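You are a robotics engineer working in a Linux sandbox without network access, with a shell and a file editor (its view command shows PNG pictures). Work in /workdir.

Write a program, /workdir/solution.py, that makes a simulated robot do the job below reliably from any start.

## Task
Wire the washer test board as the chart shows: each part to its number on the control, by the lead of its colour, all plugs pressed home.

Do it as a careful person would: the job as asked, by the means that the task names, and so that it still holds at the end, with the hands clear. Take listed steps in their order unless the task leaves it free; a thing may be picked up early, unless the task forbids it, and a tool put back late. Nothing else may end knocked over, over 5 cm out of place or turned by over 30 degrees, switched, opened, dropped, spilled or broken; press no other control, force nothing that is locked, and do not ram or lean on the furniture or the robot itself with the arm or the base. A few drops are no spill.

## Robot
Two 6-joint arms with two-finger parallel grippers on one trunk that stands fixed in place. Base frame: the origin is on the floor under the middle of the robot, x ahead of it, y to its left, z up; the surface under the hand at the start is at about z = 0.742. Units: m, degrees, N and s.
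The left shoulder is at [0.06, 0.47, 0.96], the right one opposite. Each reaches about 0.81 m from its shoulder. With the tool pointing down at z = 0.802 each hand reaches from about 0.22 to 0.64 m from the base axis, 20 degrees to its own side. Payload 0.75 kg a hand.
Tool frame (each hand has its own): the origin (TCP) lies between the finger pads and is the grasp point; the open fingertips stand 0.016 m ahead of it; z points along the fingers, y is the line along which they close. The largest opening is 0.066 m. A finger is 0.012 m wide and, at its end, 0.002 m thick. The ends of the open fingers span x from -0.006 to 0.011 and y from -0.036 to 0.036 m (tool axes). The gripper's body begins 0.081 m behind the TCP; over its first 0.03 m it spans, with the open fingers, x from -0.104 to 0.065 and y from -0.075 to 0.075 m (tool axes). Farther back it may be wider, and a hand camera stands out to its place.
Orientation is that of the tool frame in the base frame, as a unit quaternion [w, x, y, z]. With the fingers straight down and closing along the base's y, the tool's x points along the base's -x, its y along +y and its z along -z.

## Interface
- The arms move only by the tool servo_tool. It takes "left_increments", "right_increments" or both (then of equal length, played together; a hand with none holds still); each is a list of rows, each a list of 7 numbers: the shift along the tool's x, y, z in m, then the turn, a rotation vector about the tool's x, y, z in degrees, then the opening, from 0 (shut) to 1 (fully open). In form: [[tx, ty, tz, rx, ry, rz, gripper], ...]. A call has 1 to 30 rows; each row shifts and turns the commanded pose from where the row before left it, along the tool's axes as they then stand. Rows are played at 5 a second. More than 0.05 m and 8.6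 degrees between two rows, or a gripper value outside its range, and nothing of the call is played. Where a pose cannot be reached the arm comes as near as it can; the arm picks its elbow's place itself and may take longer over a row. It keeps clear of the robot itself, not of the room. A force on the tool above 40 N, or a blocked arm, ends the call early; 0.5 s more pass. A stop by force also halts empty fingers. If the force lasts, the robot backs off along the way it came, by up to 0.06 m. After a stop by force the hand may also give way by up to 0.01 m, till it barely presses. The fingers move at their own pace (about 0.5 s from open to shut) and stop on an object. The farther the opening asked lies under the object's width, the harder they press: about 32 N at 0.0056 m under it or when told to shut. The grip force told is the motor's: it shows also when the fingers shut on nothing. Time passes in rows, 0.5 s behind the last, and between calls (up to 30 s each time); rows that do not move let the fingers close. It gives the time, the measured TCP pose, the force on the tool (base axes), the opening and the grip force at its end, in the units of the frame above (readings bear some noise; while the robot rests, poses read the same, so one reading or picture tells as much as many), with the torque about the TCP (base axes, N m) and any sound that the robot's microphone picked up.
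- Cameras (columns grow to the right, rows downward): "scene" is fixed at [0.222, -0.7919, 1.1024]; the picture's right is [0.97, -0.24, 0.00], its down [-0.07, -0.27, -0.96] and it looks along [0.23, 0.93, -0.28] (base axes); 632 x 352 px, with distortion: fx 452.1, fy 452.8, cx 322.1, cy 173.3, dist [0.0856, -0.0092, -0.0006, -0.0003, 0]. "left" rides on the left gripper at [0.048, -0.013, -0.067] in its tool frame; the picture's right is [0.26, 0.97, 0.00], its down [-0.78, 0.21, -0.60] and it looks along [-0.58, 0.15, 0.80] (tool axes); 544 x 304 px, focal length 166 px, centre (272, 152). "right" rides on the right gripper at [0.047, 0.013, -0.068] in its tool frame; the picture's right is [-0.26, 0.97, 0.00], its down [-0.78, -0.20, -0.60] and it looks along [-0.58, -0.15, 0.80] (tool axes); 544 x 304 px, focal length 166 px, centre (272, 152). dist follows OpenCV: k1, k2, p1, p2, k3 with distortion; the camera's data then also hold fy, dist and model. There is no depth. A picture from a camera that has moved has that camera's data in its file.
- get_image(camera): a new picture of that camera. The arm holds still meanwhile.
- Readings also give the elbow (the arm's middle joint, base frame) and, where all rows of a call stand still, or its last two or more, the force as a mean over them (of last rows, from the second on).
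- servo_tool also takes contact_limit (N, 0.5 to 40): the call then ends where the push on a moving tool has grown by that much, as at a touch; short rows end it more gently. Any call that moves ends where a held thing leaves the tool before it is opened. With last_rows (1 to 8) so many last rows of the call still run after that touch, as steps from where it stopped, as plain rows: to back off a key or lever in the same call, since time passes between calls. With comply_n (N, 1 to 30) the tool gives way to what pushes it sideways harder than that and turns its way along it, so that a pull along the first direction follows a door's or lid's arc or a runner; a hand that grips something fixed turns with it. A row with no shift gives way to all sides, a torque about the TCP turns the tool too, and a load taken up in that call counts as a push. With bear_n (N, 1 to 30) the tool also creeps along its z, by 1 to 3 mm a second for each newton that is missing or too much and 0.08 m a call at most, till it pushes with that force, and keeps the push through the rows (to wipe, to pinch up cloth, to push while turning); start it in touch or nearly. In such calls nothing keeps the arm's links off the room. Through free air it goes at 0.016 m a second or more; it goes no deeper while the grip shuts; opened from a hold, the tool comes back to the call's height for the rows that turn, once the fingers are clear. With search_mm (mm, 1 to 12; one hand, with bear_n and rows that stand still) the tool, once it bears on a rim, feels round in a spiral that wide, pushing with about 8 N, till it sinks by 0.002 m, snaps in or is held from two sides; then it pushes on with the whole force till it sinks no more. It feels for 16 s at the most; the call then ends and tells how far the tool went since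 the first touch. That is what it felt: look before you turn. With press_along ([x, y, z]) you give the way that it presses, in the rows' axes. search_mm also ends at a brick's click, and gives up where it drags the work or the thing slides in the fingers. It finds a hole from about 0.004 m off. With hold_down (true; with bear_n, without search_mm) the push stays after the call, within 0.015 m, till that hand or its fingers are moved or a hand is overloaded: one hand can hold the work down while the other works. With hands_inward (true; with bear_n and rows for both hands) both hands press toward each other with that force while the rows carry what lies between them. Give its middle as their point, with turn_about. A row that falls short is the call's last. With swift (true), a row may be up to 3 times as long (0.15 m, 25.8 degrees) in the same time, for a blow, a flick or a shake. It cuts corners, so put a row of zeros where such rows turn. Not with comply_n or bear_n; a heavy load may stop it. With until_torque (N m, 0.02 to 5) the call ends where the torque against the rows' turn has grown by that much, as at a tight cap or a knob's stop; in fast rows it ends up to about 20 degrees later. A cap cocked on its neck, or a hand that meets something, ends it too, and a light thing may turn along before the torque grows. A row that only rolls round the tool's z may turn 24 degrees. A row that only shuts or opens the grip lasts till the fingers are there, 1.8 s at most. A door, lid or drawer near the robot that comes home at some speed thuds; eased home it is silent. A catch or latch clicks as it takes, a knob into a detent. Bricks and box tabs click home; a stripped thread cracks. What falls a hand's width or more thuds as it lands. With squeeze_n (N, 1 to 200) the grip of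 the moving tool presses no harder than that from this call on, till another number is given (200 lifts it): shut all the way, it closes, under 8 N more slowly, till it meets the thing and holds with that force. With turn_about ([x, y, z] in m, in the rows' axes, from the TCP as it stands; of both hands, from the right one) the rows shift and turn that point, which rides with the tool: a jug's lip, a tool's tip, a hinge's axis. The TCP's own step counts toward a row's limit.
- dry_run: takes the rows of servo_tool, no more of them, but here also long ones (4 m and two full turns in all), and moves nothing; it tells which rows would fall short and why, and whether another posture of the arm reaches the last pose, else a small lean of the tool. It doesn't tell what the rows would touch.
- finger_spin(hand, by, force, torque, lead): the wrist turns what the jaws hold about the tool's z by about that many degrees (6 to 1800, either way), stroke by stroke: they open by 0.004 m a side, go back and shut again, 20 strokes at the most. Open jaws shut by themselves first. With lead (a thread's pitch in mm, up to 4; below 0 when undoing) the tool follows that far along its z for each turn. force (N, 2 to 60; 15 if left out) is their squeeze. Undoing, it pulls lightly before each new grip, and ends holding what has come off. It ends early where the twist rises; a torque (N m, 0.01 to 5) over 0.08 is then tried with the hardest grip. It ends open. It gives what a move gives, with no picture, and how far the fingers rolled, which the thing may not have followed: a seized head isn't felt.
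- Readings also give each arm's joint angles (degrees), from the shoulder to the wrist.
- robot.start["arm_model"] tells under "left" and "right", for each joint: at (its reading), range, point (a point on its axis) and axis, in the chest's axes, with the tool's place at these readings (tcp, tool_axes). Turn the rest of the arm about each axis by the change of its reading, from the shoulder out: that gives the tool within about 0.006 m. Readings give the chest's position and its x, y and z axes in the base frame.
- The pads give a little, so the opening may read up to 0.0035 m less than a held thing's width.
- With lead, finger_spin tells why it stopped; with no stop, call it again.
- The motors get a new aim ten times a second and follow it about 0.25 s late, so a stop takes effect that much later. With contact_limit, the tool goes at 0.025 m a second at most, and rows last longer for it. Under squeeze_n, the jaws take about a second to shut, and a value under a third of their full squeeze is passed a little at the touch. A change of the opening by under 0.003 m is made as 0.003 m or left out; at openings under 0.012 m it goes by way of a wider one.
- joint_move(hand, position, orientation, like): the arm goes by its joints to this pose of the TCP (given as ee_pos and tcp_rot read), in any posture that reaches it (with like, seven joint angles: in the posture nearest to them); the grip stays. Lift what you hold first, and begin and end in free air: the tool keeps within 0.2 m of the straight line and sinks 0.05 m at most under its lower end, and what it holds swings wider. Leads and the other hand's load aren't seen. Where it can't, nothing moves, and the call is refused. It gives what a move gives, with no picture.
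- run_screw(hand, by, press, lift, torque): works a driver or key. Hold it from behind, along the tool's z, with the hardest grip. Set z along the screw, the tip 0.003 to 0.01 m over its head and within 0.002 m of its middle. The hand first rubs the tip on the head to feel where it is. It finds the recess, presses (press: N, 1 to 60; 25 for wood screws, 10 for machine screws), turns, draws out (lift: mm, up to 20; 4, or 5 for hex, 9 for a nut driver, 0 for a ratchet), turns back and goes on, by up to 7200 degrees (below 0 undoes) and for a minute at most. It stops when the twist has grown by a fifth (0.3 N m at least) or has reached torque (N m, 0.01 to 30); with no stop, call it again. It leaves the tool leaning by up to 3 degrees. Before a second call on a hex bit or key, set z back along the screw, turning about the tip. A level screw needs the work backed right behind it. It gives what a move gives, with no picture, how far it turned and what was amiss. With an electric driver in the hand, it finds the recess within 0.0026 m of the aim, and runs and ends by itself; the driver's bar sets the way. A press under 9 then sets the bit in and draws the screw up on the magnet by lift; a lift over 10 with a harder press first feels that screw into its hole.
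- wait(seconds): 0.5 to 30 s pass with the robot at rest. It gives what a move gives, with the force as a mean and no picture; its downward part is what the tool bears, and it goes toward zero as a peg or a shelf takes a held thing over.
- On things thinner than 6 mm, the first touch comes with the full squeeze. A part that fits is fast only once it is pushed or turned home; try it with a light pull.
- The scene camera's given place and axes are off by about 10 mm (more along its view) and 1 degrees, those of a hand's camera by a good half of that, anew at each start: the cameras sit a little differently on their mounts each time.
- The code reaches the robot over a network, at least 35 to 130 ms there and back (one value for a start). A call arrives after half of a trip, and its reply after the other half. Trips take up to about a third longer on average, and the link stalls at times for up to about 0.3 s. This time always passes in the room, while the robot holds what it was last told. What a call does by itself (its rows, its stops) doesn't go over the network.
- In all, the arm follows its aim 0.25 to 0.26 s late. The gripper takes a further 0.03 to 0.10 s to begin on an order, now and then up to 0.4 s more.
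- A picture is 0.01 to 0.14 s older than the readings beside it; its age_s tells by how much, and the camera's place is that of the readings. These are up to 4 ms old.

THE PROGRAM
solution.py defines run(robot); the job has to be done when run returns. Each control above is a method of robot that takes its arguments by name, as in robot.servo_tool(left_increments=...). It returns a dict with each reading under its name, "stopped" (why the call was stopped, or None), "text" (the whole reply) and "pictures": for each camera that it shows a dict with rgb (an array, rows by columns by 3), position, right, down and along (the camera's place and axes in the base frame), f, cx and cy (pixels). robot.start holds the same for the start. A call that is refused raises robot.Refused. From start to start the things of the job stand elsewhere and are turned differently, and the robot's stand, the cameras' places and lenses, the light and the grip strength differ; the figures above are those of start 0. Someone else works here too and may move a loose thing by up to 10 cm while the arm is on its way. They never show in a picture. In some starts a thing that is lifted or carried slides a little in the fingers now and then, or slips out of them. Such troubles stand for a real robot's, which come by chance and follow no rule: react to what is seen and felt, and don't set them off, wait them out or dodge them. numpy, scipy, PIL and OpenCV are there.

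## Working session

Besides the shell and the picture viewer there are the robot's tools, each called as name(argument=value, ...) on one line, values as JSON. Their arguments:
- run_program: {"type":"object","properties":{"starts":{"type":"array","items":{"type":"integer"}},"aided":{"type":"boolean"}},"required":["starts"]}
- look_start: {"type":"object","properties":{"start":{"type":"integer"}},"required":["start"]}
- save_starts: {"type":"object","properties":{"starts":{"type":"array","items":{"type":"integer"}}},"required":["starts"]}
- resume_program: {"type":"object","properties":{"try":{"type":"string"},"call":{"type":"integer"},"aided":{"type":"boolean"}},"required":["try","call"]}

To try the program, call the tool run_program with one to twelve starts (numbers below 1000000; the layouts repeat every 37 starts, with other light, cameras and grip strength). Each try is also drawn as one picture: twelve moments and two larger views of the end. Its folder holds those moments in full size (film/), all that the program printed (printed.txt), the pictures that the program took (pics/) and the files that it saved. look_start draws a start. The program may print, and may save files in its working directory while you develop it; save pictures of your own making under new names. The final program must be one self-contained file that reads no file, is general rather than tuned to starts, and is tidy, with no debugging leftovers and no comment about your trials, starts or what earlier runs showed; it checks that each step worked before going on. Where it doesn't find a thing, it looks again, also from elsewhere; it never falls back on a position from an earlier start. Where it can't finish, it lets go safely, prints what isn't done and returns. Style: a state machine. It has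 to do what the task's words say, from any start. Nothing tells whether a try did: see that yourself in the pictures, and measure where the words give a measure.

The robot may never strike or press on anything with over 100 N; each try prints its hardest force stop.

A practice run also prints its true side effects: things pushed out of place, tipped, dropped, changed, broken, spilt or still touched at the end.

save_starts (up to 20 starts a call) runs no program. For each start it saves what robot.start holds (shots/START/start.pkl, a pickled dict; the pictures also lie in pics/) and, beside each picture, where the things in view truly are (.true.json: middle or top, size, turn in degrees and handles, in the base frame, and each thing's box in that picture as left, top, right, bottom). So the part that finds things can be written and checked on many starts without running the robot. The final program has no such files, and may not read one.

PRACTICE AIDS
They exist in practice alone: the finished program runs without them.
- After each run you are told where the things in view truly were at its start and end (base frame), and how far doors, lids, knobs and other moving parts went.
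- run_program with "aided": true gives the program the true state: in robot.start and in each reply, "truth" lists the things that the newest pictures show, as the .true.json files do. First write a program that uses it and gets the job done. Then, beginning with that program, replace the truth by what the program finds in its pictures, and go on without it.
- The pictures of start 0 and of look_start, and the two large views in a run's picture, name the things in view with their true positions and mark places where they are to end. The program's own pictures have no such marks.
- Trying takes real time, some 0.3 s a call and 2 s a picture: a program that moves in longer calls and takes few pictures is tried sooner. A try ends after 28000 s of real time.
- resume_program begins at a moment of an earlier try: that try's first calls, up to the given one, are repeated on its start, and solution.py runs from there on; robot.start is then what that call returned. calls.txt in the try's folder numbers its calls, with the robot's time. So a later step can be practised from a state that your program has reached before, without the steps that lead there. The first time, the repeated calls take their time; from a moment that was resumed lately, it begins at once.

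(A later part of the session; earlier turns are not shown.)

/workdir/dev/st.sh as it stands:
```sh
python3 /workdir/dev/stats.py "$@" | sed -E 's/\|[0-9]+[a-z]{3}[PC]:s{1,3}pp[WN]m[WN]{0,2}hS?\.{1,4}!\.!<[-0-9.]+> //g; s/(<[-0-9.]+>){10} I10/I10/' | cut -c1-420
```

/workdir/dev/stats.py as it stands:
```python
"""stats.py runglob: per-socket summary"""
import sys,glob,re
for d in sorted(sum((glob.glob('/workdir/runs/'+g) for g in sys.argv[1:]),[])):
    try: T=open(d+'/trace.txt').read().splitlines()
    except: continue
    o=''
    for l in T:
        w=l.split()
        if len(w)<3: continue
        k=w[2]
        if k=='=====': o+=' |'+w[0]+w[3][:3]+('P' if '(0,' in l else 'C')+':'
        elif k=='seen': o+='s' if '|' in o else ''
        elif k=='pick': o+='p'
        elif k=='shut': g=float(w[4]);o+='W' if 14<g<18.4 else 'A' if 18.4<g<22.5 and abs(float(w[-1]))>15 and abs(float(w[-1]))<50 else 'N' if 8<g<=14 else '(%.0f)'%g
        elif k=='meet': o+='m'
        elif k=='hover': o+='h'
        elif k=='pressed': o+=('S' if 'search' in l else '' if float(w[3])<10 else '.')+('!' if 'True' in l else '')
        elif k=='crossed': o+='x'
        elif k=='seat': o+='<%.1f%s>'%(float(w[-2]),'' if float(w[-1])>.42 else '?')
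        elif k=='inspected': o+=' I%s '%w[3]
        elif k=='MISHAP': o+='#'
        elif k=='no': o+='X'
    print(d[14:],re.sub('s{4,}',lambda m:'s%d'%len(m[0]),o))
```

run_program(starts=[363,355,354,360,372,341,349,324,356,312,350,311], aided=true)

```text
start 363: the program ran to its end; ended at 1811 s after 1012 calls; force stops 0; side effects: none; picture: runs/076_start363/film.png
truly, at the start (base frame, m): yellow lead middle [0.709, 0.361, 0.75]; yellow plug middle [0.671, 0.263, 0.753], turned 172.0 degrees; yellow plug middle [0.719, 0.256, 0.753], turned 172.0 degrees; red lead middle [0.472, -0.334, 0.75]; red plug middle [0.489, -0.229, 0.753], turned -22.0 degrees; red plug middle [0.533, -0.247, 0.753], turned -22.0 degrees; blue lead middle [0.414, 0.359, 0.75]; blue plug middle [0.437, 0.255, 0.753], turned -154.0 degrees; blue plug middle [0.48, 0.276, 0.753], turned -154.0 degrees; green lead middle [0.661, -0.354, 0.75]; green plug middle [0.628, -0.253, 0.753], turned 5.0 degrees; green plug middle [0.676, -0.249, 0.753], turned 5.0 degrees; black lead middle [0.541, 0.377, 0.75]; black plug middle [0.534, 0.271, 0.753], turned -171.0 degrees; black plug middle [0.582, 0.279, 0.753], turned -171.0 degrees
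truly, at the end (base frame, m): yellow lead middle [0.604, 0.12, 0.837]; yellow plug middle [0.526, 0.144, 0.805], turned 89.0 degrees; yellow plug middle [0.657, 0.047, 0.805], turned 88.0 degrees; red lead middle [0.578, 0.049, 0.818]; red plug middle [0.523, 0.071, 0.806], turned -92.0 degrees; red plug middle [0.658, 0.099, 0.805], turned -92.0 degrees; blue lead middle [0.617, 0.002, 0.831]; blue plug middle [0.652, -0.057, 0.805], turned -92.0 degrees; blue plug middle [0.52, 0.0, 0.805], turned 90.0 degrees; green lead middle [0.596, -0.126, 0.806]; green plug middle [0.517, -0.072, 0.805], turned 89.0 degrees; green plug middle [0.65, -0.109, 0.805], turned -92.0 degrees; black lead middle [0.59, -0.051, 0.842]; black plug middle [0.514, -0.143, 0.806], turned -92.0 degrees; black plug middle [0.655, -0.005, 0.806], turned -92.0 degrees
In check: the fingers do not get round the plug
In check: the fingers do not get round the plug
In check: the fingers do not get round the plug
In check: the fingers do not get round the plug
real 3109 s, cpu 127 s, pics 259, rss 288 MB

start 355: the program ran to its end; ended at 2263 s after 1638 calls; force stops 0; side effects: none; picture: runs/076_start355/film.png
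truly, at the start (base frame, m): yellow lead middle [0.487, 0.47, 0.755]; yellow plug middle [0.526, 0.373, 0.756], turned -147.0 degrees; yellow plug middle [0.567, 0.4, 0.756], turned -142.0 degrees; red lead middle [0.416, -0.292, 0.753]; red plug middle [0.43, -0.187, 0.756], turned -21.0 degrees; red plug middle [0.474, -0.204, 0.756], turned -21.0 degrees; blue lead middle [0.261, 0.42, 0.753]; blue plug middle [0.314, 0.328, 0.756], turned -137.0 degrees; blue plug middle [0.349, 0.361, 0.756], turned -137.0 degrees; green lead middle [0.638, -0.241, 0.753]; green plug middle [0.626, -0.136, 0.756], turned -7.0 degrees; green plug middle [0.674, -0.142, 0.756], turned -7.0 degrees; black lead middle [0.459, 0.483, 0.755]; black plug middle [0.417, 0.385, 0.756], turned 168.0 degrees; black plug middle [0.458, 0.379, 0.756], turned 165.0 degrees
truly, at the end (base frame, m): yellow lead middle [0.487, 0.47, 0.755]; yellow plug middle [0.526, 0.373, 0.756], turned -147.0 degrees; yellow plug middle [0.567, 0.4, 0.756], turned -142.0 degrees; red lead middle [0.368, -0.204, 0.754]; red plug middle [0.441, -0.144, 0.756], turned -64.0 degrees; red plug middle [0.381, -0.103, 0.756], turned 1.0 degrees; blue lead middle [0.261, 0.42, 0.753]; blue plug middle [0.314, 0.328, 0.756], turned -137.0 degrees; blue plug middle [0.349, 0.361, 0.756], turned -137.0 degrees; green lead middle [0.594, -0.116, 0.764]; green plug middle [0.502, -0.088, 0.759], turned -81.0 degrees; green plug middle [0.689, -0.046, 0.756], turned 121.0 degrees; black lead middle [0.459, 0.483, 0.755]; black plug middle [0.417, 0.385, 0.756], turned 168.0 degrees; black plug middle [0.458, 0.379, 0.756], turned 165.0 degrees
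In hand_over: the other hand got no hold of the plug
In hand_over: the other hand got no hold of the plug
In hand_over: the other hand got no hold of the plug
In hand_over: the other hand got no hold of the plug
In hand_over: the other hand got no hold of the plug
In hand_over: the plug has turned between the fingers
In hand_over: the plug has turned between the fingers
In hand_over: the plug has turned between the fingers
In hand_over: the other hand got no hold of the plug
In hand_over: the other hand got no hold of the plug
In hand_over: the other hand got no hold of the plug
In hand_over: the other hand got no hold of the plug
In hand_over: the other hand got no hold of the plug
In hand_over: the other hand got no hold of the plug
In hand_over: the other hand got no hold of the plug
In hand_over: the other hand got no hold of the plug
In hand_over: the other hand got no hold of the plug
In hand_over: the other hand got no hold of the plug
In hand_over: the plug has turned between the fingers
In hand_over: the other hand got no hold of the plug
Not done: the yellow lead is not plugged into the coin drop.
Not done: the yellow lead is not plugged into control 2.
Not done: the red lead is not plugged into the door lock.
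Not done: the red lead is not plugged into control 1.
Not done: the blue lead is not plugged into the water valve.
Not done: the blue lead is not plugged into control 4.
Not done: the green lead is not plugged into the level switch.
Not done: the green lead is not plugged into control 5.
Not done: the black lead is not plugged into the drain pump.
Not done: the black lead is not plugged into control 3.
real 2739 s, cpu 339 s, pics 589, rss 460 MB

start 354: the program ran to its end; ended at 1319 s after 741 calls; force stops 0; side effects: none; picture: runs/076_start354/film.png
truly, at the start (base frame, m): yellow lead middle [0.661, 0.303, 0.738]; yellow plug middle [0.657, 0.197, 0.741], turned -169.0 degrees; yellow plug middle [0.704, 0.206, 0.741], turned -169.0 degrees; red lead middle [0.41, -0.407, 0.738]; red plug middle [0.364, -0.312, 0.741], turned 12.0 degrees; red plug middle [0.411, -0.302, 0.741], turned 12.0 degrees; blue lead middle [0.351, 0.303, 0.738]; blue plug middle [0.363, 0.197, 0.741], turned -160.0 degrees; blue plug middle [0.408, 0.213, 0.741], turned -160.0 degrees; green lead middle [0.635, -0.39, 0.738]; green plug middle [0.577, -0.301, 0.741], turned 20.0 degrees; green plug middle [0.622, -0.285, 0.741], turned 20.0 degrees; black lead middle [0.556, 0.299, 0.738]; black plug middle [0.509, 0.204, 0.741], turned 167.0 degrees; black plug middle [0.556, 0.193, 0.741], turned 167.0 degrees
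truly, at the end (base frame, m): yellow lead middle [0.563, 0.073, 0.815]; yellow plug middle [0.465, 0.107, 0.793], turned 84.0 degrees; yellow plug middle [0.588, 0.0, 0.793], turned 83.0 degrees; red lead middle [0.516, 0.011, 0.814]; red plug middle [0.457, 0.036, 0.793], turned -97.0 degrees; red plug middle [0.593, 0.052, 0.793], turned -97.0 degrees; blue lead middle [0.524, -0.105, 0.813]; blue plug middle [0.575, -0.104, 0.793], turned -97.0 degrees; blue plug middle [0.448, -0.036, 0.793], turned 84.0 degrees; green lead middle [0.525, -0.157, 0.801]; green plug middle [0.439, -0.108, 0.793], turned 83.0 degrees; green plug middle [0.568, -0.155, 0.793], turned 83.0 degrees; black lead middle [0.509, -0.115, 0.823]; black plug middle [0.431, -0.179, 0.793], turned -98.0 degrees; black plug middle [0.581, -0.052, 0.793], turned -97.0 degrees
real 2206 s, cpu 107 s, pics 212, rss 274 MB

start 360: the program ran to its end; ended at 1351 s after 735 calls; force stops 0; side effects: none; picture: runs/076_start360/film.png
truly, at the start (base frame, m): yellow lead middle [0.66, 0.229, 0.738]; yellow plug middle [0.609, 0.136, 0.741], turned 164.0 degrees; yellow plug middle [0.655, 0.123, 0.741], turned 164.0 degrees; red lead middle [0.285, -0.392, 0.738]; red plug middle [0.291, -0.286, 0.741], turned -16.0 degrees; red plug middle [0.337, -0.3, 0.741], turned -16.0 degrees; blue lead middle [0.39, 0.264, 0.738]; blue plug middle [0.367, 0.16, 0.741], turned -179.0 degrees; blue plug middle [0.415, 0.161, 0.741], turned -179.0 degrees; green lead middle [0.417, -0.422, 0.738]; green plug middle [0.426, -0.317, 0.741], turned -18.0 degrees; green plug middle [0.472, -0.331, 0.741], turned -18.0 degrees; black lead middle [0.545, 0.256, 0.738]; black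 plug middle [0.488, 0.166, 0.741], turned 160.0 degrees; black plug middle [0.533, 0.15, 0.741], turned 160.0 degrees
truly, at the end (base frame, m): yellow lead middle [0.548, 0.002, 0.817]; yellow plug middle [0.457, 0.058, 0.793], turned 83.0 degrees; yellow plug middle [0.58, -0.048, 0.793], turned 82.0 degrees; red lead middle [0.508, -0.02, 0.799]; red plug middle [0.449, -0.013, 0.793], turned -96.0 degrees; red plug middle [0.585, 0.005, 0.793], turned -97.0 degrees; blue lead middle [0.524, -0.094, 0.82]; blue plug middle [0.568, -0.151, 0.793], turned -95.0 degrees; blue plug middle [0.441, -0.084, 0.793], turned 84.0 degrees; green lead middle [0.52, -0.208, 0.821]; green plug middle [0.563, -0.202, 0.793], turned -97.0 degrees; green plug middle [0.433, -0.156, 0.793], turned 83.0 degrees; black lead middle [0.507, -0.184, 0.828]; black plug middle [0.425, -0.227, 0.793], turned -97.0 degrees; black plug middle [0.574, -0.099, 0.793], turned 83.0 degrees
real 2404 s, cpu 107 s, pics 207, rss 277 MB

start 372: the program ran to its end; ended at 1295 s after 735 calls; force stops 0; side effects: none; picture: runs/076_start372/film.png
truly, at the start (base frame, m): yellow lead middle [0.579, 0.383, 0.751]; yellow plug middle [0.55, 0.281, 0.755], turned 177.0 degrees; yellow plug middle [0.598, 0.279, 0.755], turned 177.0 degrees; red lead middle [0.373, -0.317, 0.751]; red plug middle [0.349, -0.214, 0.755], turned 0.0 degrees; red plug middle [0.397, -0.214, 0.755], turned 0.0 degrees; blue lead middle [0.367, 0.388, 0.751]; blue plug middle [0.337, 0.286, 0.755], turned 177.0 degrees; blue plug middle [0.385, 0.283, 0.755], turned 177.0 degrees; green lead middle [0.52, -0.364, 0.751]; green plug middle [0.508, -0.259, 0.755], turned -7.0 degrees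; green plug middle [0.556, -0.264, 0.755], turned -7.0 degrees; black lead middle [0.466, 0.377, 0.751]; black plug middle [0.458, 0.271, 0.755], turned -171.0 degrees; black plug middle [0.505, 0.278, 0.755], turned -171.0 degrees
truly, at the end (base frame, m): yellow lead middle [0.542, 0.166, 0.866]; yellow plug middle [0.445, 0.172, 0.806], turned 89.0 degrees; yellow plug middle [0.577, 0.076, 0.806], turned 89.0 degrees; red lead middle [0.513, 0.1, 0.83]; red plug middle [0.579, 0.128, 0.806], turned 88.0 degrees; red plug middle [0.443, 0.1, 0.806], turned -91.0 degrees; blue lead middle [0.506, -0.004, 0.814]; blue plug middle [0.573, -0.028, 0.806], turned -93.0 degrees; blue plug middle [0.441, 0.028, 0.806], turned -92.0 degrees; green lead middle [0.522, -0.084, 0.812]; green plug middle [0.572, -0.08, 0.806], turned -92.0 degrees; green plug middle [0.439, -0.044, 0.806], turned 89.0 degrees; black lead middle [0.496, -0.028, 0.832]; black plug middle [0.436, -0.116, 0.806], turned -92.0 degrees; black plug middle [0.575, 0.023, 0.807], turned -92.0 degrees
real 2005 s, cpu 114 s, pics 224, rss 286 MB

start 341: the program ran to its end; ended at 1153 s after 651 calls; force stops 0; side effects: none; picture: runs/076_start341/film.png
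truly, at the start (base frame, m): yellow lead middle [0.471, 0.437, 0.741]; yellow plug middle [0.434, 0.338, 0.745], turned 173.0 degrees; yellow plug middle [0.482, 0.332, 0.745], turned 173.0 degrees; red lead middle [0.303, -0.27, 0.741]; red plug middle [0.238, -0.187, 0.745], turned 25.0 degrees; red plug middle [0.281, -0.166, 0.745], turned 25.0 degrees; blue lead middle [0.258, 0.462, 0.741]; blue plug middle [0.235, 0.359, 0.745], turned -179.0 degrees; blue plug middle [0.283, 0.359, 0.745], turned -179.0 degrees; green lead middle [0.384, -0.281, 0.741]; green plug middle [0.355, -0.179, 0.745], turned 2.0 degrees; green plug middle [0.403, -0.177, 0.745], turned 2.0 degrees; black lead middle [0.368, 0.421, 0.741]; black plug middle [0.335, 0.32, 0.745], turned 175.0 degrees; black plug middle [0.383, 0.316, 0.745], turned 175.0 degrees; wiring chart middle [0.666, 0.144, 0.871], turned -76.0 degrees
truly, at the end (base frame, m): yellow lead middle [0.417, 0.17, 0.835]; yellow plug middle [0.447, 0.112, 0.796], turned 88.0 degrees; red lead middle [0.405, 0.112, 0.814]; red plug middle [0.449, 0.164, 0.796], turned -92.0 degrees; red plug middle [0.314, 0.137, 0.796], turned -91.0 degrees; blue lead middle [0.357, 0.012, 0.825]; blue plug middle [0.311, 0.065, 0.796], turned 87.0 degrees; blue plug middle [0.443, 0.008, 0.796], turned -94.0 degrees; green lead middle [0.411, 0.019, 0.813]; green plug middle [0.442, -0.044, 0.796], turned 89.0 degrees; green plug middle [0.309, -0.007, 0.796], turned 88.0 degrees; black lead middle [0.387, 0.014, 0.821]; black plug middle [0.444, 0.059, 0.798], turned -92.0 degrees; black plug middle [0.306, -0.079, 0.796], turned -91.0 degrees
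real 1981 s, cpu 95 s, pics 173, rss 270 MB

start 349: the program ran to its end; ended at 1249 s after 702 calls; force stops 0; side effects: none; picture: runs/076_start349/film.png
truly, at the start (base frame, m): yellow lead middle [0.411, 0.27, 0.733]; yellow plug middle [0.422, 0.165, 0.736], turned -161.0 degrees; yellow plug middle [0.467, 0.18, 0.736], turned -161.0 degrees; red lead middle [0.337, -0.456, 0.733]; red plug middle [0.29, -0.362, 0.736], turned 13.0 degrees; red plug middle [0.336, -0.351, 0.736], turned 13.0 degrees; blue lead middle [0.259, 0.307, 0.733]; blue plug middle [0.208, 0.214, 0.736], turned 165.0 degrees; blue plug middle [0.254, 0.201, 0.736], turned 165.0 degrees; green lead middle [0.509, -0.402, 0.733]; green plug middle [0.458, -0.309, 0.736], turned 15.0 degrees; green plug middle [0.504, -0.297, 0.736], turned 15.0 degrees; black lead middle [0.333, 0.298, 0.733]; black plug middle [0.303, 0.196, 0.736], turned 176.0 degrees; black plug middle [0.351, 0.193, 0.736], turned 176.0 degrees; wiring chart middle [0.698, -0.174, 0.863], turned -68.0 degrees
truly, at the end (base frame, m): yellow lead middle [0.421, 0.055, 0.832]; yellow plug middle [0.319, 0.07, 0.788], turned 94.0 degrees; yellow plug middle [0.461, -0.009, 0.788], turned 97.0 degrees; red lead middle [0.406, 0.042, 0.794]; red plug middle [0.456, 0.042, 0.788], turned 96.0 degrees; red plug middle [0.326, -0.002, 0.788], turned -84.0 degrees; blue lead middle [0.44, -0.072, 0.809]; blue plug middle [0.332, -0.074, 0.788], turned 95.0 degrees; blue plug middle [0.471, -0.113, 0.788], turned -86.0 degrees; green lead middle [0.433, -0.176, 0.795]; green plug middle [0.339, -0.145, 0.788], turned 96.0 degrees; green plug middle [0.476, -0.164, 0.788], turned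 96.0 degrees; black lead middle [0.41, -0.138, 0.803]; black plug middle [0.466, -0.061, 0.788], turned 95.0 degrees; black plug middle [0.346, -0.217, 0.788], turned -85.0 degrees
real 1959 s, cpu 106 s, pics 208, rss 270 MB

start 324: the program ran to its end; ended at 1288 s after 714 calls; force stops 0; side effects: none; picture: runs/076_start324/film.png
truly, at the start (base frame, m): yellow lead middle [0.56, 0.394, 0.747]; yellow plug middle [0.578, 0.292, 0.749], turned -156.0 degrees; yellow plug middle [0.623, 0.308, 0.749], turned -156.0 degrees; red lead middle [0.415, -0.35, 0.746]; red plug middle [0.41, -0.245, 0.749], turned -11.0 degrees; red plug middle [0.457, -0.254, 0.749], turned -11.0 degrees; blue lead middle [0.423, 0.363, 0.746]; blue plug middle [0.4, 0.259, 0.749], turned -179.0 degrees; blue plug middle [0.448, 0.26, 0.749], turned -179.0 degrees; green lead middle [0.569, -0.381, 0.746]; green plug middle [0.509, -0.294, 0.749], turned 22.0 degrees; green plug middle [0.553, -0.276, 0.749], turned 22.0 degrees; black lead middle [0.502, 0.37, 0.747]; black plug middle [0.488, 0.264, 0.749], turned -175.0 degrees; black plug middle [0.535, 0.27, 0.749], turned -172.0 degrees
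truly, at the end (base frame, m): yellow lead middle [0.562, 0.153, 0.848]; yellow plug middle [0.47, 0.156, 0.8], turned 89.0 degrees; yellow plug middle [0.604, 0.063, 0.8], turned -90.0 degrees; red lead middle [0.567, 0.114, 0.825]; red plug middle [0.604, 0.115, 0.8], turned -90.0 degrees; red plug middle [0.47, 0.084, 0.8], turned -92.0 degrees; blue lead middle [0.54, -0.041, 0.809]; blue plug middle [0.47, 0.012, 0.801], turned 91.0 degrees; blue plug middle [0.603, -0.041, 0.8], turned -92.0 degrees; green lead middle [0.56, -0.1, 0.809]; green plug middle [0.469, -0.06, 0.8], turned 89.0 degrees; green plug middle [0.603, -0.093, 0.801], turned 89.0 degrees; black lead middle [0.539, -0.057, 0.823]; black plug middle [0.604, 0.011, 0.801], turned -91.0 degrees
real 2173 s, cpu 100 s, pics 192, rss 277 MB

start 356: the program ran to its end; ended at 1194 s after 638 calls; force stops 0; side effects: none; picture: runs/076_start356/film.png
truly, at the start (base frame, m): yellow lead middle [0.539, 0.375, 0.751]; yellow plug middle [0.512, 0.273, 0.754], turned 179.0 degrees; yellow plug middle [0.56, 0.272, 0.754], turned 179.0 degrees; red lead middle [0.507, -0.328, 0.751]; red plug middle [0.42, -0.268, 0.754], turned 42.0 degrees; red plug middle [0.455, -0.236, 0.754], turned 43.0 degrees; blue lead middle [0.275, 0.382, 0.751]; blue plug middle [0.275, 0.276, 0.754], turned -167.0 degrees; blue plug middle [0.322, 0.287, 0.754], turned -167.0 degrees; green lead middle [0.503, -0.354, 0.753]; green plug middle [0.537, -0.254, 0.754], turned -32.0 degrees; green plug middle [0.578, -0.279, 0.754], turned -32.0 degrees; black lead middle [0.404, 0.377, 0.751]; black plug middle [0.396, 0.271, 0.754], turned -171.0 degrees; black plug middle [0.444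, 0.279, 0.754], turned -171.0 degrees; wiring chart middle [0.698, 0.179, 0.881], turned -84.0 degrees
truly, at the end (base frame, m): yellow lead middle [0.492, 0.146, 0.835]; yellow plug middle [0.393, 0.154, 0.806], turned 97.0 degrees; yellow plug middle [0.537, 0.078, 0.806], turned -83.0 degrees; red lead middle [0.493, 0.118, 0.825]; red plug middle [0.401, 0.083, 0.806], turned -83.0 degrees; red plug middle [0.53, 0.13, 0.806], turned 97.0 degrees; blue lead middle [0.483, 0.024, 0.815]; blue plug middle [0.409, 0.011, 0.806], turned 96.0 degrees; blue plug middle [0.549, -0.026, 0.806], turned -83.0 degrees; green lead middle [0.523, -0.04, 0.826]; green plug middle [0.555, -0.077, 0.806], turned 97.0 degrees; green plug middle [0.418, -0.06, 0.806], turned 97.0 degrees; black lead middle [0.505, -0.059, 0.829]; black plug middle [0.542, 0.027, 0.806], turned -83.0 degrees; black plug middle [0.426, -0.132, 0.806], turned -83.0 degrees
real 1953 s, cpu 100 s, pics 173, rss 263 MB

start 312: the program ran to its end; ended at 1175 s after 620 calls; force stops 1, the hardest at 58 N; side effects: none; picture: runs/076_start312/film.png
truly, at the start (base frame, m): yellow lead middle [0.551, 0.383, 0.75]; yellow plug middle [0.562, 0.278, 0.753], turned -161.0 degrees; yellow plug middle [0.607, 0.294, 0.753], turned -161.0 degrees; red lead middle [0.477, -0.343, 0.75]; red plug middle [0.43, -0.248, 0.753], turned 13.0 degrees; red plug middle [0.476, -0.237, 0.753], turned 13.0 degrees; blue lead middle [0.399, 0.421, 0.75]; blue plug middle [0.348, 0.328, 0.753], turned 165.0 degrees; blue plug middle [0.394, 0.315, 0.753], turned 165.0 degrees; green lead middle [0.649, -0.289, 0.75]; green plug middle [0.598, -0.196, 0.753], turned 15.0 degrees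; green plug middle [0.644, -0.183, 0.753], turned 15.0 degrees; black lead middle [0.473, 0.411, 0.75]; black plug middle [0.443, 0.31, 0.753], turned 176.0 degrees; black plug middle [0.491, 0.306, 0.753], turned 176.0 degrees
truly, at the end (base frame, m): yellow lead middle [0.563, 0.166, 0.823]; yellow plug middle [0.459, 0.183, 0.805], turned 96.0 degrees; yellow plug middle [0.601, 0.104, 0.805], turned 97.0 degrees; red lead middle [0.527, 0.1, 0.819]; red plug middle [0.466, 0.112, 0.805], turned -85.0 degrees; red plug middle [0.596, 0.156, 0.805], turned -84.0 degrees; blue lead middle [0.546, 0.025, 0.813]; blue plug middle [0.472, 0.04, 0.805], turned -84.0 degrees; blue plug middle [0.611, 0.0, 0.805], turned -85.0 degrees; green lead middle [0.569, -0.073, 0.805]; green plug middle [0.48, -0.032, 0.806], turned 95.0 degrees; green plug middle [0.615, -0.051, 0.805], turned -85.0 degrees; black lead middle [0.52, -0.029, 0.834]; black plug middle [0.605, 0.053, 0.805], turned -86.0 degrees; black plug middle [0.486, -0.104, 0.805], turned -85.0 degrees
In hand_over: stopped in row 19 (right hand): the force on the tool passed its limit at 58 N (the readings are from after the stop); the commanded pose is now the measured one
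real 2023 s, cpu 87 s, pics 168, rss 268 MB

start 350: the program ran to its end; ended at 2759 s after 1682 calls; force stops 0; side effects: none; picture: runs/076_start350/film.png
truly, at the start (base frame, m): yellow lead middle [0.609, 0.254, 0.737]; yellow plug middle [0.604, 0.148, 0.74], turned -169.0 degrees; yellow plug middle [0.651, 0.157, 0.74], turned -169.0 degrees; red lead middle [0.4, -0.405, 0.738]; red plug middle [0.341, -0.315, 0.74], turned 19.0 degrees; red plug middle [0.388, -0.302, 0.74], turned 22.0 degrees; blue lead middle [0.386, 0.299, 0.737]; blue plug middle [0.347, 0.2, 0.74], turned 172.0 degrees; blue plug middle [0.395, 0.194, 0.74], turned 172.0 degrees; green lead middle [0.443, -0.446, 0.738]; green plug middle [0.471, -0.344, 0.741], turned -27.0 degrees; green plug middle [0.509, -0.365, 0.74], turned -26.0 degrees; black lead middle [0.524, 0.252, 0.737]; black plug middle [0.49, 0.152, 0.74], turned 174.0 degrees; black plug middle [0.537, 0.147, 0.74], turned 174.0 degrees
truly, at the end (base frame, m): yellow lead middle [0.536, 0.024, 0.807]; yellow plug middle [0.442, 0.075, 0.792], turned 82.0 degrees; yellow plug middle [0.565, -0.032, 0.792], turned 83.0 degrees; red lead middle [0.424, -0.266, 0.753]; red plug middle [0.323, -0.267, 0.744], turned 1.0 degrees; red plug middle [0.322, -0.254, 0.743], turned 159.0 degrees; blue lead middle [0.526, -0.072, 0.818]; blue plug middle [0.553, -0.135, 0.792], turned -97.0 degrees; blue plug middle [0.426, -0.068, 0.792], turned -97.0 degrees; green lead middle [0.526, -0.15, 0.812]; green plug middle [0.547, -0.187, 0.792], turned 84.0 degrees; green plug middle [0.418, -0.14, 0.792], turned 84.0 degrees; black lead middle [0.49, -0.147, 0.815]; black plug middle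 [0.409, -0.211, 0.792], turned -98.0 degrees; black plug middle [0.558, -0.084, 0.792], turned -97.0 degrees
In pick: a pose was out of reach
Not done: the red lead is not plugged into the door lock.
Not done: the red lead is not plugged into control 1.
real 3413 s, cpu 310 s, pics 668, rss 511 MB

start 311: the program ran to its end; ended at 1188 s after 649 calls; force stops 0; side effects: none; picture: runs/076_start311/film.png
truly, at the start (base frame, m): yellow lead middle [0.577, 0.367, 0.739]; yellow plug middle [0.525, 0.275, 0.742], turned 163.0 degrees; yellow plug middle [0.571, 0.261, 0.742], turned 163.0 degrees; red lead middle [0.313, -0.34, 0.739]; red plug middle [0.251, -0.255, 0.742], turned 23.0 degrees; red plug middle [0.295, -0.236, 0.742], turned 23.0 degrees; blue lead middle [0.217, 0.359, 0.739]; blue plug middle [0.183, 0.258, 0.742], turned 175.0 degrees; blue plug middle [0.231, 0.253, 0.742], turned 175.0 degrees; green lead middle [0.57, -0.302, 0.739]; green plug middle [0.482, -0.243, 0.742], turned 43.0 degrees; green plug middle [0.517, -0.211, 0.742], turned 43.0 degrees; black lead middle [0.304, 0.409, 0.739]; black plug middle [0.319, 0.303, 0.742], turned -159.0 degrees; black plug middle [0.364, 0.321, 0.742], turned -159.0 degrees; wiring chart middle [0.65, -0.019, 0.869], turned -85.0 degrees
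truly, at the end (base frame, m): yellow lead middle [0.407, 0.137, 0.815]; yellow plug middle [0.311, 0.166, 0.794], turned 96.0 degrees; yellow plug middle [0.454, 0.09, 0.794], turned 97.0 degrees; red lead middle [0.421, 0.094, 0.816]; red plug middle [0.449, 0.142, 0.794], turned -83.0 degrees; red plug middle [0.319, 0.095, 0.794], turned -84.0 degrees; blue lead middle [0.393, 0.028, 0.799]; blue plug middle [0.327, 0.023, 0.794], turned -83.0 degrees; blue plug middle [0.465, -0.012, 0.795], turned -84.0 degrees; green lead middle [0.43, -0.058, 0.812]; green plug middle [0.335, -0.048, 0.794], turned 97.0 degrees; green plug middle [0.472, -0.065, 0.794], turned 96.0 degrees; black lead middle [0.388, -0.058, 0.842]; black plug middle [0.46, 0.038, 0.794], turned -84.0 degrees; black plug middle [0.343, -0.12, 0.794], turned -83.0 degrees
real 1993 s, cpu 93 s, pics 178, rss 262 MB
```

```bash
cd /workdir; sh dev/st.sh '076_*' | cut -c1-330; head -60 runs/076_start355/trace.txt | cut -c1-170
```

```text
076_start311  |104greC:ssppNmNWhh..!.!<-0.1> |176bluC:spp(18)mWh....!.!<0.2> |229bluP:ss |245bluP:sppWm(20)Wh.!.!<-0.5> |546yelC:ssppWmNWh...!.!<-0.0>I10 
076_start312  |155bluC:sppWmAh......!.!<0.8> |312blaC:sppWmAh.!.!<0.3> |467yelP:sppWm#mWWh.!.!<-0.5> |524yelC:sppNmWWh.!.!<-0.0><0.6>I10 
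076_start324  |202bluP:sppNmNmNWh..!.!<0.1> |314blaC:ssppNmAhSmWAh.!.!<0.7> |481redC:sppWm(21)(21)WWh....!.!<1.8>W......<0.5> |619yelC:sppWmWWh.!.!<0.2>I10 
076_start341  |292blaC:sppWmWhh..mNWhhh..!.!<0.5> |554yelC:sppNmWWh..!.!<-0.1>I10 
076_start349  |317blaC:s13ppWmNWh.!.!<-0.0> |445redP:sppWmWhS!.!<-0.2> |604yelC:sppWmWWh.!.!<0.2>I10 
076_start350  |99greC:spp(6) |123greC:spp(4) |197bluC:sppWmWh......<3.0>W..!.!<0.8?> |315blaP:sppWmWhhSh.!.!<0.0> |385blaC:s14ppNmNWh...!.!<0.2> |521redP:s10pp |599redP:s10pp |673redP:s10pp |747redC:s9p |810redC:s9p |886redC:s9 |1013yelC:sppNmWhh.....!.!<0.5> |1067redP:s7 |1133redP:s11p |1213redP:s8 |1279redP:s8# |1355redC:s11 |
076_start354  |173bluC:sppWmWhS!.!<0.2> |328blaC:s14ppNmWWhS....!.!<0.6> |641yelC:sppNmNWh..!.!<0.6>I10 
076_start355  |47greP:sppWm(0)(0)(0)(0)#m(0)(0)(0)(0)#m(0)(0)(0)(0)# |169greP:sppWm(0)(0)(0)(0)#m(0)(0)(0)(0)#m# |275greP:sppWm#m#m(0)(0)(0)(0)# |342greC:sppNm(0)(0)(0)#m(0)(0)(0)(0)#m(0)(0)(0)# |480greC:sppWm(0)(0)(0)#m#m(0)(0)(0)(0)# |623greC:sppWm(0)(0)#m(0)(0)(0)(0)#m(0)(0)(0)# |755bluP:sss |819bluP:s4 |883bluP:sss |947bluC:
076_start356  |477yelP:sppWmWWhS!.!<0.2> |537yelC:sppWmNWh..!.!<0.5><0.5>I10 
076_start360  |210bluP:sppAmWWh.!.!<-0.4> |314blaC:s11pp(0) |397blaC:sppWmNWhSh..!.!<-0.2> |641yelC:sppWmWhS....!.!<-0.3>I10 
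076_start363  |47greP:sppWm(21)WWh..!.!<-0.5> |112greC:sppWm(24)WWh..!.!<0.5> |175bluC:sppWmAh.!.!<0.6> |229bluP:spp(0) |255bluP:s |379blaC:s11ppNmAmNAmNAmNAh......<3.9>A......<5.6># |610blaC:<6.0>A......<4.6># |633blaC:<4.9># |804yelC:sppNmWAh...!.!<1.0> |864blaC:<5.0># |891blaC:<2.0>A.!<0.9?><-0.2><0.9><0.4><0.2><-0.2><-0.5><-
076_start372  |105greC:s7ppNmNWh....!.!<-0.2> |375blaC:s11ppWmWh...!.!<0.5> |639yelC:sppWmNWh..!.!<0.3>I10 
7 t7 mount left 0.914 True
23 t30 survey left 1
30 t37 mount right 0.894 True
46 t59 survey right 9
47 t62 seen yellow [89 297 1.5 11.2]
47 t62 seen red [-46 -284 -39 61] [-3.3 -307 -40 60] [-47 -286 -43 24] [-3.0 -306 -41 40] [-3.3 -307 -38 34]
47 t62 seen blue [-71 294 -9.8 27] [-104 285 -38 18.2] [-97 287 -30 28] [-87 289 -10.2 22]
47 t62 seen green [155 -258 -40 70] [201 -269 -39 75] [155 -259 -40 37] [202 -269 -40 44] [202 -270 -40 46]
47 t62 seen black [1.7 315 -23 14.6] [-172 -176 -43 19.5] [-171 -210 -42 15.8] [5.0 314 -33 24] [-167 -173 -31 14.0]
47 t62 ===== green (0, -72) right
53 t94 seen green [155 -258 -40 74] [202 -270 -40 75] [159 -260 -42 38] [204 -269 -42 44] [203 -273 -37 43]
55 t101 pick right 0.758 2.87 [156 -258 -41] [57 3.1 -0.6] [-9.8 -75 -12.8]
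57 t103 pick right 0.763 2.81 [156 -258 -41] [57 2.1 -1.3] [-9.8 -75 -12.8]
63 t108 straddle 0 [-0.8 -0.3 1.0]
64 t110 shut right 18.1 [5.4 -1.6 17.2] 74.6 14.9
66 t111 held right 0.732 97 [6.1 17.5] 76.5 moved 0.18 [0.6 0.3] 1.93
66 t111 meet 2.26 [-83 -140 456] [0.6 0.7 0.3] 0.0599 [46 3.1 64 17.4 61 105] [42 24 68 114 54 30] [30 11.7 73 83 73 55]
70 t120 held left right 0.502 109 [6.3 16.5] 66.1 moved 0.0534 [0.3 -1.0] -10.5
73 t126 shut left 0 [-4.3 1.3 18.3] 135 0.0197
77 t128 held left right 0.5 108 [6.2 16.6] 66.2 moved 0.0617 [-0.1 0.1] 0.163
80 t134 shut left 0 [-5.2 -0.7 20.0] 135 -0.352
84 t136 held left right 0.492 106 [6.3 16.6] 65.8 moved 0.178 [0.1 0.0] -0.448
87 t142 shut left 0 [-7.1 0.5 21] 135 0.0666
91 t144 held left right 0.5 108 [6.2 16.6] 65.3 moved 0.0847 [-0.0 0.0] -0.502
94 t150 shut left 0 [-4.4 0.7 18.5] 135 -0.123
96 t153 MISHAP hand_over the other hand got no hold of the plug
99 t159 meet 1.75 [-100 -136 476] [0.6 0.7 0.2] 0.06 [45 1.0 66 25 60 99] [42 24 67 115 59 28] [32 7.2 72 75 68 60]
103 t166 held left right 0.501 116 [6.7 16.5] 68 moved 0.0776 [0.5 -0.2] 2.7
106 t171 shut left 0 [-3.5 -0.1 18.2] 135 -0.156
110 t174 held left right 0.507 116 [6.6 16.3] 66.8 moved 0.163 [-0.2 -0.2] -1.12
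113 t179 shut left 0 [-6.1 -0.9 19.6] 135 0.07
117 t182 held left right 0.5 107 [6.4 16.7] 65.9 moved 0.134 [-0.2 0.4] -0.909
121 t188 shut left 0 [-6.9 -0.2 21] 135 0.00356
125 t190 held left right 0.489 109 [6.8 16.4] 69.2 moved 0.212 [0.4 -0.3] 3.3
129 t197 shut left 0 [-4.6 1.7 19.3] 135 0.253
131 t199 MISHAP hand_over the other hand got no hold of the plug
134 t205 meet 1.81 [-102 -137 478] [0.6 0.7 0.3] 0.0597 [44 1.0 66 28 60 99] [43 19.9 69 111 52 33] [31 8.8 73 83 72 57]
138 t212 held left right 0.539 117 [6.7 16.4] 69 moved 0.0731 [-0.1 -0.0] -0.262
141 t218 shut left 0 [-4.7 2.1 18.5] 135 -0.192
145 t220 held left right 0.513 117 [6.5 16.4] 67.4 moved 0.124 [-0.2 0.1] -1.54
147 t225 shut left 0 [-5.5 0.1 21] 135 -0.0216
151 t227 held left right 0.512 117 [6.7 16.4] 67.9 moved 0.0859 [0.2 -0.1] 0.494
154 t233 shut left 0 [-7.4 -0.6 21] 135 0.134
158 t235 held left right 0.502 107 [6.8 15.7] 65.4 moved 0.176 [0.1 -0.7] -2.53
161 t241 shut left 0 [-4.8 -0.1 18.2] 135 0.107
163 t243 MISHAP hand_over the other hand got no hold of the plug
169 t265 ===== green (0, -72) right
175 t271 seen green [1.7 -246 -39 74] [7.1 -209 -40 70] [4.9 -248 -36 36] [14.5 -209 -39 40] [-0.5 -249 -38 27]
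177 t276 pick right 0.761 0.151 [1.5 -246 -39] [57 3.2 -7.9] [-0.0 -82 -0.0]
179 t278 pick right 0.764 0.141 [1.5 -246 -38] [56 3.3 -9.8] [0.0 -82 -0.0]
182 t282 straddle 0 [-1.0 -0.1 -0.5]
183 t283 shut right 17.1 [6.5 -0.2 11.3] 82.3 0.0148
185 t284 held right 0.666 94.2 [6.7 11.8] 84.6 moved 0.0445 [0.2 0.5] 2.28
185 t284 meet 2.84 [-10.6 -167 161] [0.8 -0.0 0.5] 0.205 [32 30 74 41 66 103] [40 44 68 89 45 80] [24 41 91 103 81 49]
189 t294 held left right 0.501 109 [6.8 11.7] 90.4 moved 0.189 [0.1 -0.1] 5.77
193 t302 shut left 0 [1.9 -0.8 22] 165 0.208
197 t304 held left right 0.471 110 [6.6 12.4] 89.5 moved 0.0373 [-0.2 0.7] -0.869
200 t310 shut left 0 [-0.2 -1.5 23] 165 -0.0552
204 t312 held left right 0.493 115 [6.5 11.8] 90.1 moved 0.121 [-0.1 -0.6] 0.609
207 t317 shut left 0 [-0.9 -0.3 25] 165 0.0231
```

```bash
cd /workdir; sed -n 40,60p src/45_rig.py; cat src/40_board.py; cat dev/load.py | head -40; grep -h survey runs/0{51,60,64,65,66,76}_*/trace.txt | awk '{print $4,$5}' | sort | uniq -c
```

```text
    def adjust(self):
        data = {hand: [np.array(part) for part in zip(*rows)] for hand, rows in self.sightings.items() if rows}

        def misses(values):
            self.board = shift(values[:3] * MM) @ turn(Z, values[3])
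            self.errors = dict(zip(HANDS, values[4:].reshape(2, 3, 6) * self.SPREAD))
            parts = [values[4:]]
            for hand, (joints, seen, whitening) in data.items():
                gaps = untwist(inverse(self.board) @ self.tool(hand, joints) @ self.mount[hand] @ seen)
                parts.append((whitening @ gaps[..., None]).ravel())
            return np.concatenate(parts)

        errors = np.array([self.errors[hand] for hand in HANDS]) / self.SPREAD
        start = np.r_[place(self.board) / MM, heading(self.board[:, 0]), errors.ravel()]
        misses(least_squares(misses, start, loss="soft_l1", f_scale=2, ftol=1e-4, max_nfev=30).x)


# ---------------------------------------------------------------- the board

# Board frame (mm): origin in the mouth of the middle part's socket, x toward the control, z up.
PART_YS = (144, 72, 0, -72, -144)
CONTROL_X = 134.7
CONTROL_YS = (104, 52, 0, -52, -104)
BOARD_XS, BOARD_YS, BOARD_Z, TABLE_Z = (-67.5, 169.1), (-187.7, 187.7), -33.5, -45.5


def add_mouth(outline, x, y):
    outline.patch((x - 3.6, x + 3.6), (y - 6.7, y + 6.7), 0, 2, 1, 1.5)


def board_outline():
    outline = Outline()
    outline.box(BOARD_XS, BOARD_YS, (TABLE_Z, BOARD_Z), 5, 0.5)
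    outline.box((103.1, 156.4), (-134.2, 134.2), (BOARD_Z, 0), 3, 0.7)
    for y in CONTROL_YS:
        add_mouth(outline, CONTROL_X, y)
    for y in PART_YS:
        add_mouth(outline, 0, y)
        outline.box((-12.7, 12.7), (y - 14.7, y + 14.7), (BOARD_Z, 0), 3)
        outline.patch((-65.5, -52.7), (y - 33.5, y + 33.5), BOARD_Z, 5, -1, 0.5)
        outline.solid((-44, -13), (y - 22, y + 22), (BOARD_Z, -5))
    return outline


def board_swatches():
    """Groups of points with the colour they should show (wood, red, blue), and their weights."""
    ys, xs = np.linspace(-175, 175, 15), np.linspace(-40, 155, 8)
    groups = [(lattice((30, 60, 90), ys, [BOARD_Z]), 0, 2), (lattice(xs, (-178, 178), [BOARD_Z]), 0, 2),
              (lattice(xs, (-199, 199), [TABLE_Z]), 0, -1), (lattice([-79], ys, [TABLE_Z]), 0, -1),
              (lattice((112, 148), ys[2:-2], [0]), 0, -1), (lattice((-6, 6), PART_YS, [0]), 0, -1),
              (lattice((-32, -24), (9, 17), [0]), 1, 1), (lattice((-32, -24), (-9, -17), [0]), 2, 1)]
    points = np.vstack([group for group, _, _ in groups]) * MM
    weights = np.vstack([np.tile(np.eye(3)[colour] * weight / len(group), (len(group), 1))
                         for group, colour, weight in groups])
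    return points, weights


BOARD = board_outline()


def fit_board(view, rough, doubt):
    """The board's pose in the camera, near a rough one; and the fit."""
    spread = np.diag([MM] * 3 + [0.4 * DEG] * 3) * doubt
    spread[:3, 3:] = np.cross(place(inverse(rough)), spread[3:, 3:]).T
    fit = fit_edges([view], BOARD, lambda _, values: rough @ twist(values), spread, (3 + 2 * doubt, 4, 3))
    return rough @ twist(fit.values), fit


def find_board(view):
    """Search a whole picture for the board; gives its pose in the camera."""
    red, blue = view.chroma[..., 0], view.chroma[..., 1]
    wood = ramp(0.6 * red - 0.8 * blue, 0.2, 0.4) * ramp(red, 0.75, 0.55) * ramp(red, 0.02, 0.1)
    colours = cv2.GaussianBlur(np.dstack([wood, ramp(red, 0.5, 0.8), ramp(blue - red, 0.4, 0.8)]), (0, 0), 2)
    points, weights = board_swatches()
    to_camera = inverse(view.pose)

    def score(values):
        return (sample(colours, view.project(carry(to_camera @ twist(values), points))) * weights).sum((1, 2))

    grid = lattice(np.arange(0.22, 0.62, 0.012), np.arange(-0.26, 0.26, 0.012), [0.785], [0], [0],
                   np.arange(-20, 21, 10) * DEG)
    spread = np.array([8 * MM] * 3 + [3 * DEG] * 3)
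    found, _ = climb(score, grid[np.argsort(-score(grid))[:6]], spread, rounds=10, brood=100)
    fits = []
    for rough in to_camera @ twist(found[:3]):
        fit = fit_edges([view], BOARD, lambda _, values: rough @ twist(values), np.diag(spread), (10, 5, 3))
        fits.append((rough @ twist(fit.values), fit.share))
    return max(fits, key=lambda fit: fit[1])[0]
"""dev helper: exec all src files into this namespace, plus drawing helpers"""
import glob,pickle,sys,time,json,os
sys.path.insert(0,'/workdir/dev')
for _f in sorted(glob.glob('/workdir/src/*.py')):
    exec(compile(open(_f).read(),_f,'exec'))
from mont import mont
np.set_printoptions(suppress=True,linewidth=220,precision=3)
def read_pose(d,h):
    q=d[h+'_tcp_rot'];T=shift(d[h+'_ee_pos']);T[:3,:3]=Rotation.from_quat([q[1],q[2],q[3],q[0]]).as_matrix();return T
def canvas(v,s=2,gamma=.7):
    im=((np.clip(v.rgb,0,255)/255)**gamma*255).astype(np.uint8)[...,::-1]
    return cv2.resize(im,None,fx=s,fy=s,interpolation=cv2.INTER_CUBIC)
def dots(im,px,s=2,col=(0,255,0),r=1):
    for p in px:
        if abs(p).max()<3000: cv2.circle(im,(int(round(((p[0]+.5)*s-.5)*4)),int(round(((p[1]+.5)*s-.5)*4))),int(r*4),col,-1,cv2.LINE_AA,2)
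    return im
def draw(im,v,outline,T,s=2,col=(0,255,0),r=.7):
    P=outline.rows[:,:3];px=v.project(carry(T,P))
    ok=(sample(v.clear,px)>.99)&~outline.hidden(P,place(inverse(T)))
    return dots(im,px[ok],s,col,r)
def label(im,t,y=14): cv2.putText(im,t,(3,y),0,.5,(0,0,0),3);cv2.putText(im,t,(3,y),0,.5,(0,255,255),1);return im
def load_log(run):
    L,N=pickle.load(open(f'{run}/log.pkl','rb'))
    for n,k,o in L:
        for p in (o.get('pictures') or {}).values(): p['rgb']=cv2.imdecode(p['rgb'],1)
    return L,N
def log_pics(L):
    """(call index, hand, picture, last reading, truth)"""
    last=None
    for i,(n,k,o) in enumerate(L):
        if 'left_ee_pos' in o: last=o
        for c,p in (o.get('pictures') or {}).items():
            if c!='scene': yield i,c,p,last,o.get('truth')
def log_view(c,p,last):
    a=Arms.__new__(Arms);a.reply=last
    return View(p,c,a.joints(c),a.gap(c))
def dataset(s):
    """calibrated views and true plugs of a collector run"""
    if s in (0,3,4,6,21,35):
        L,N=load_log(f'runs/018_start{s}');rig=Rig();rig.mount,rig.errors,rig.sightings,rig.board=N[0]
      1 left 1
      1 left 8
     69 left 9
     71 right 9
```

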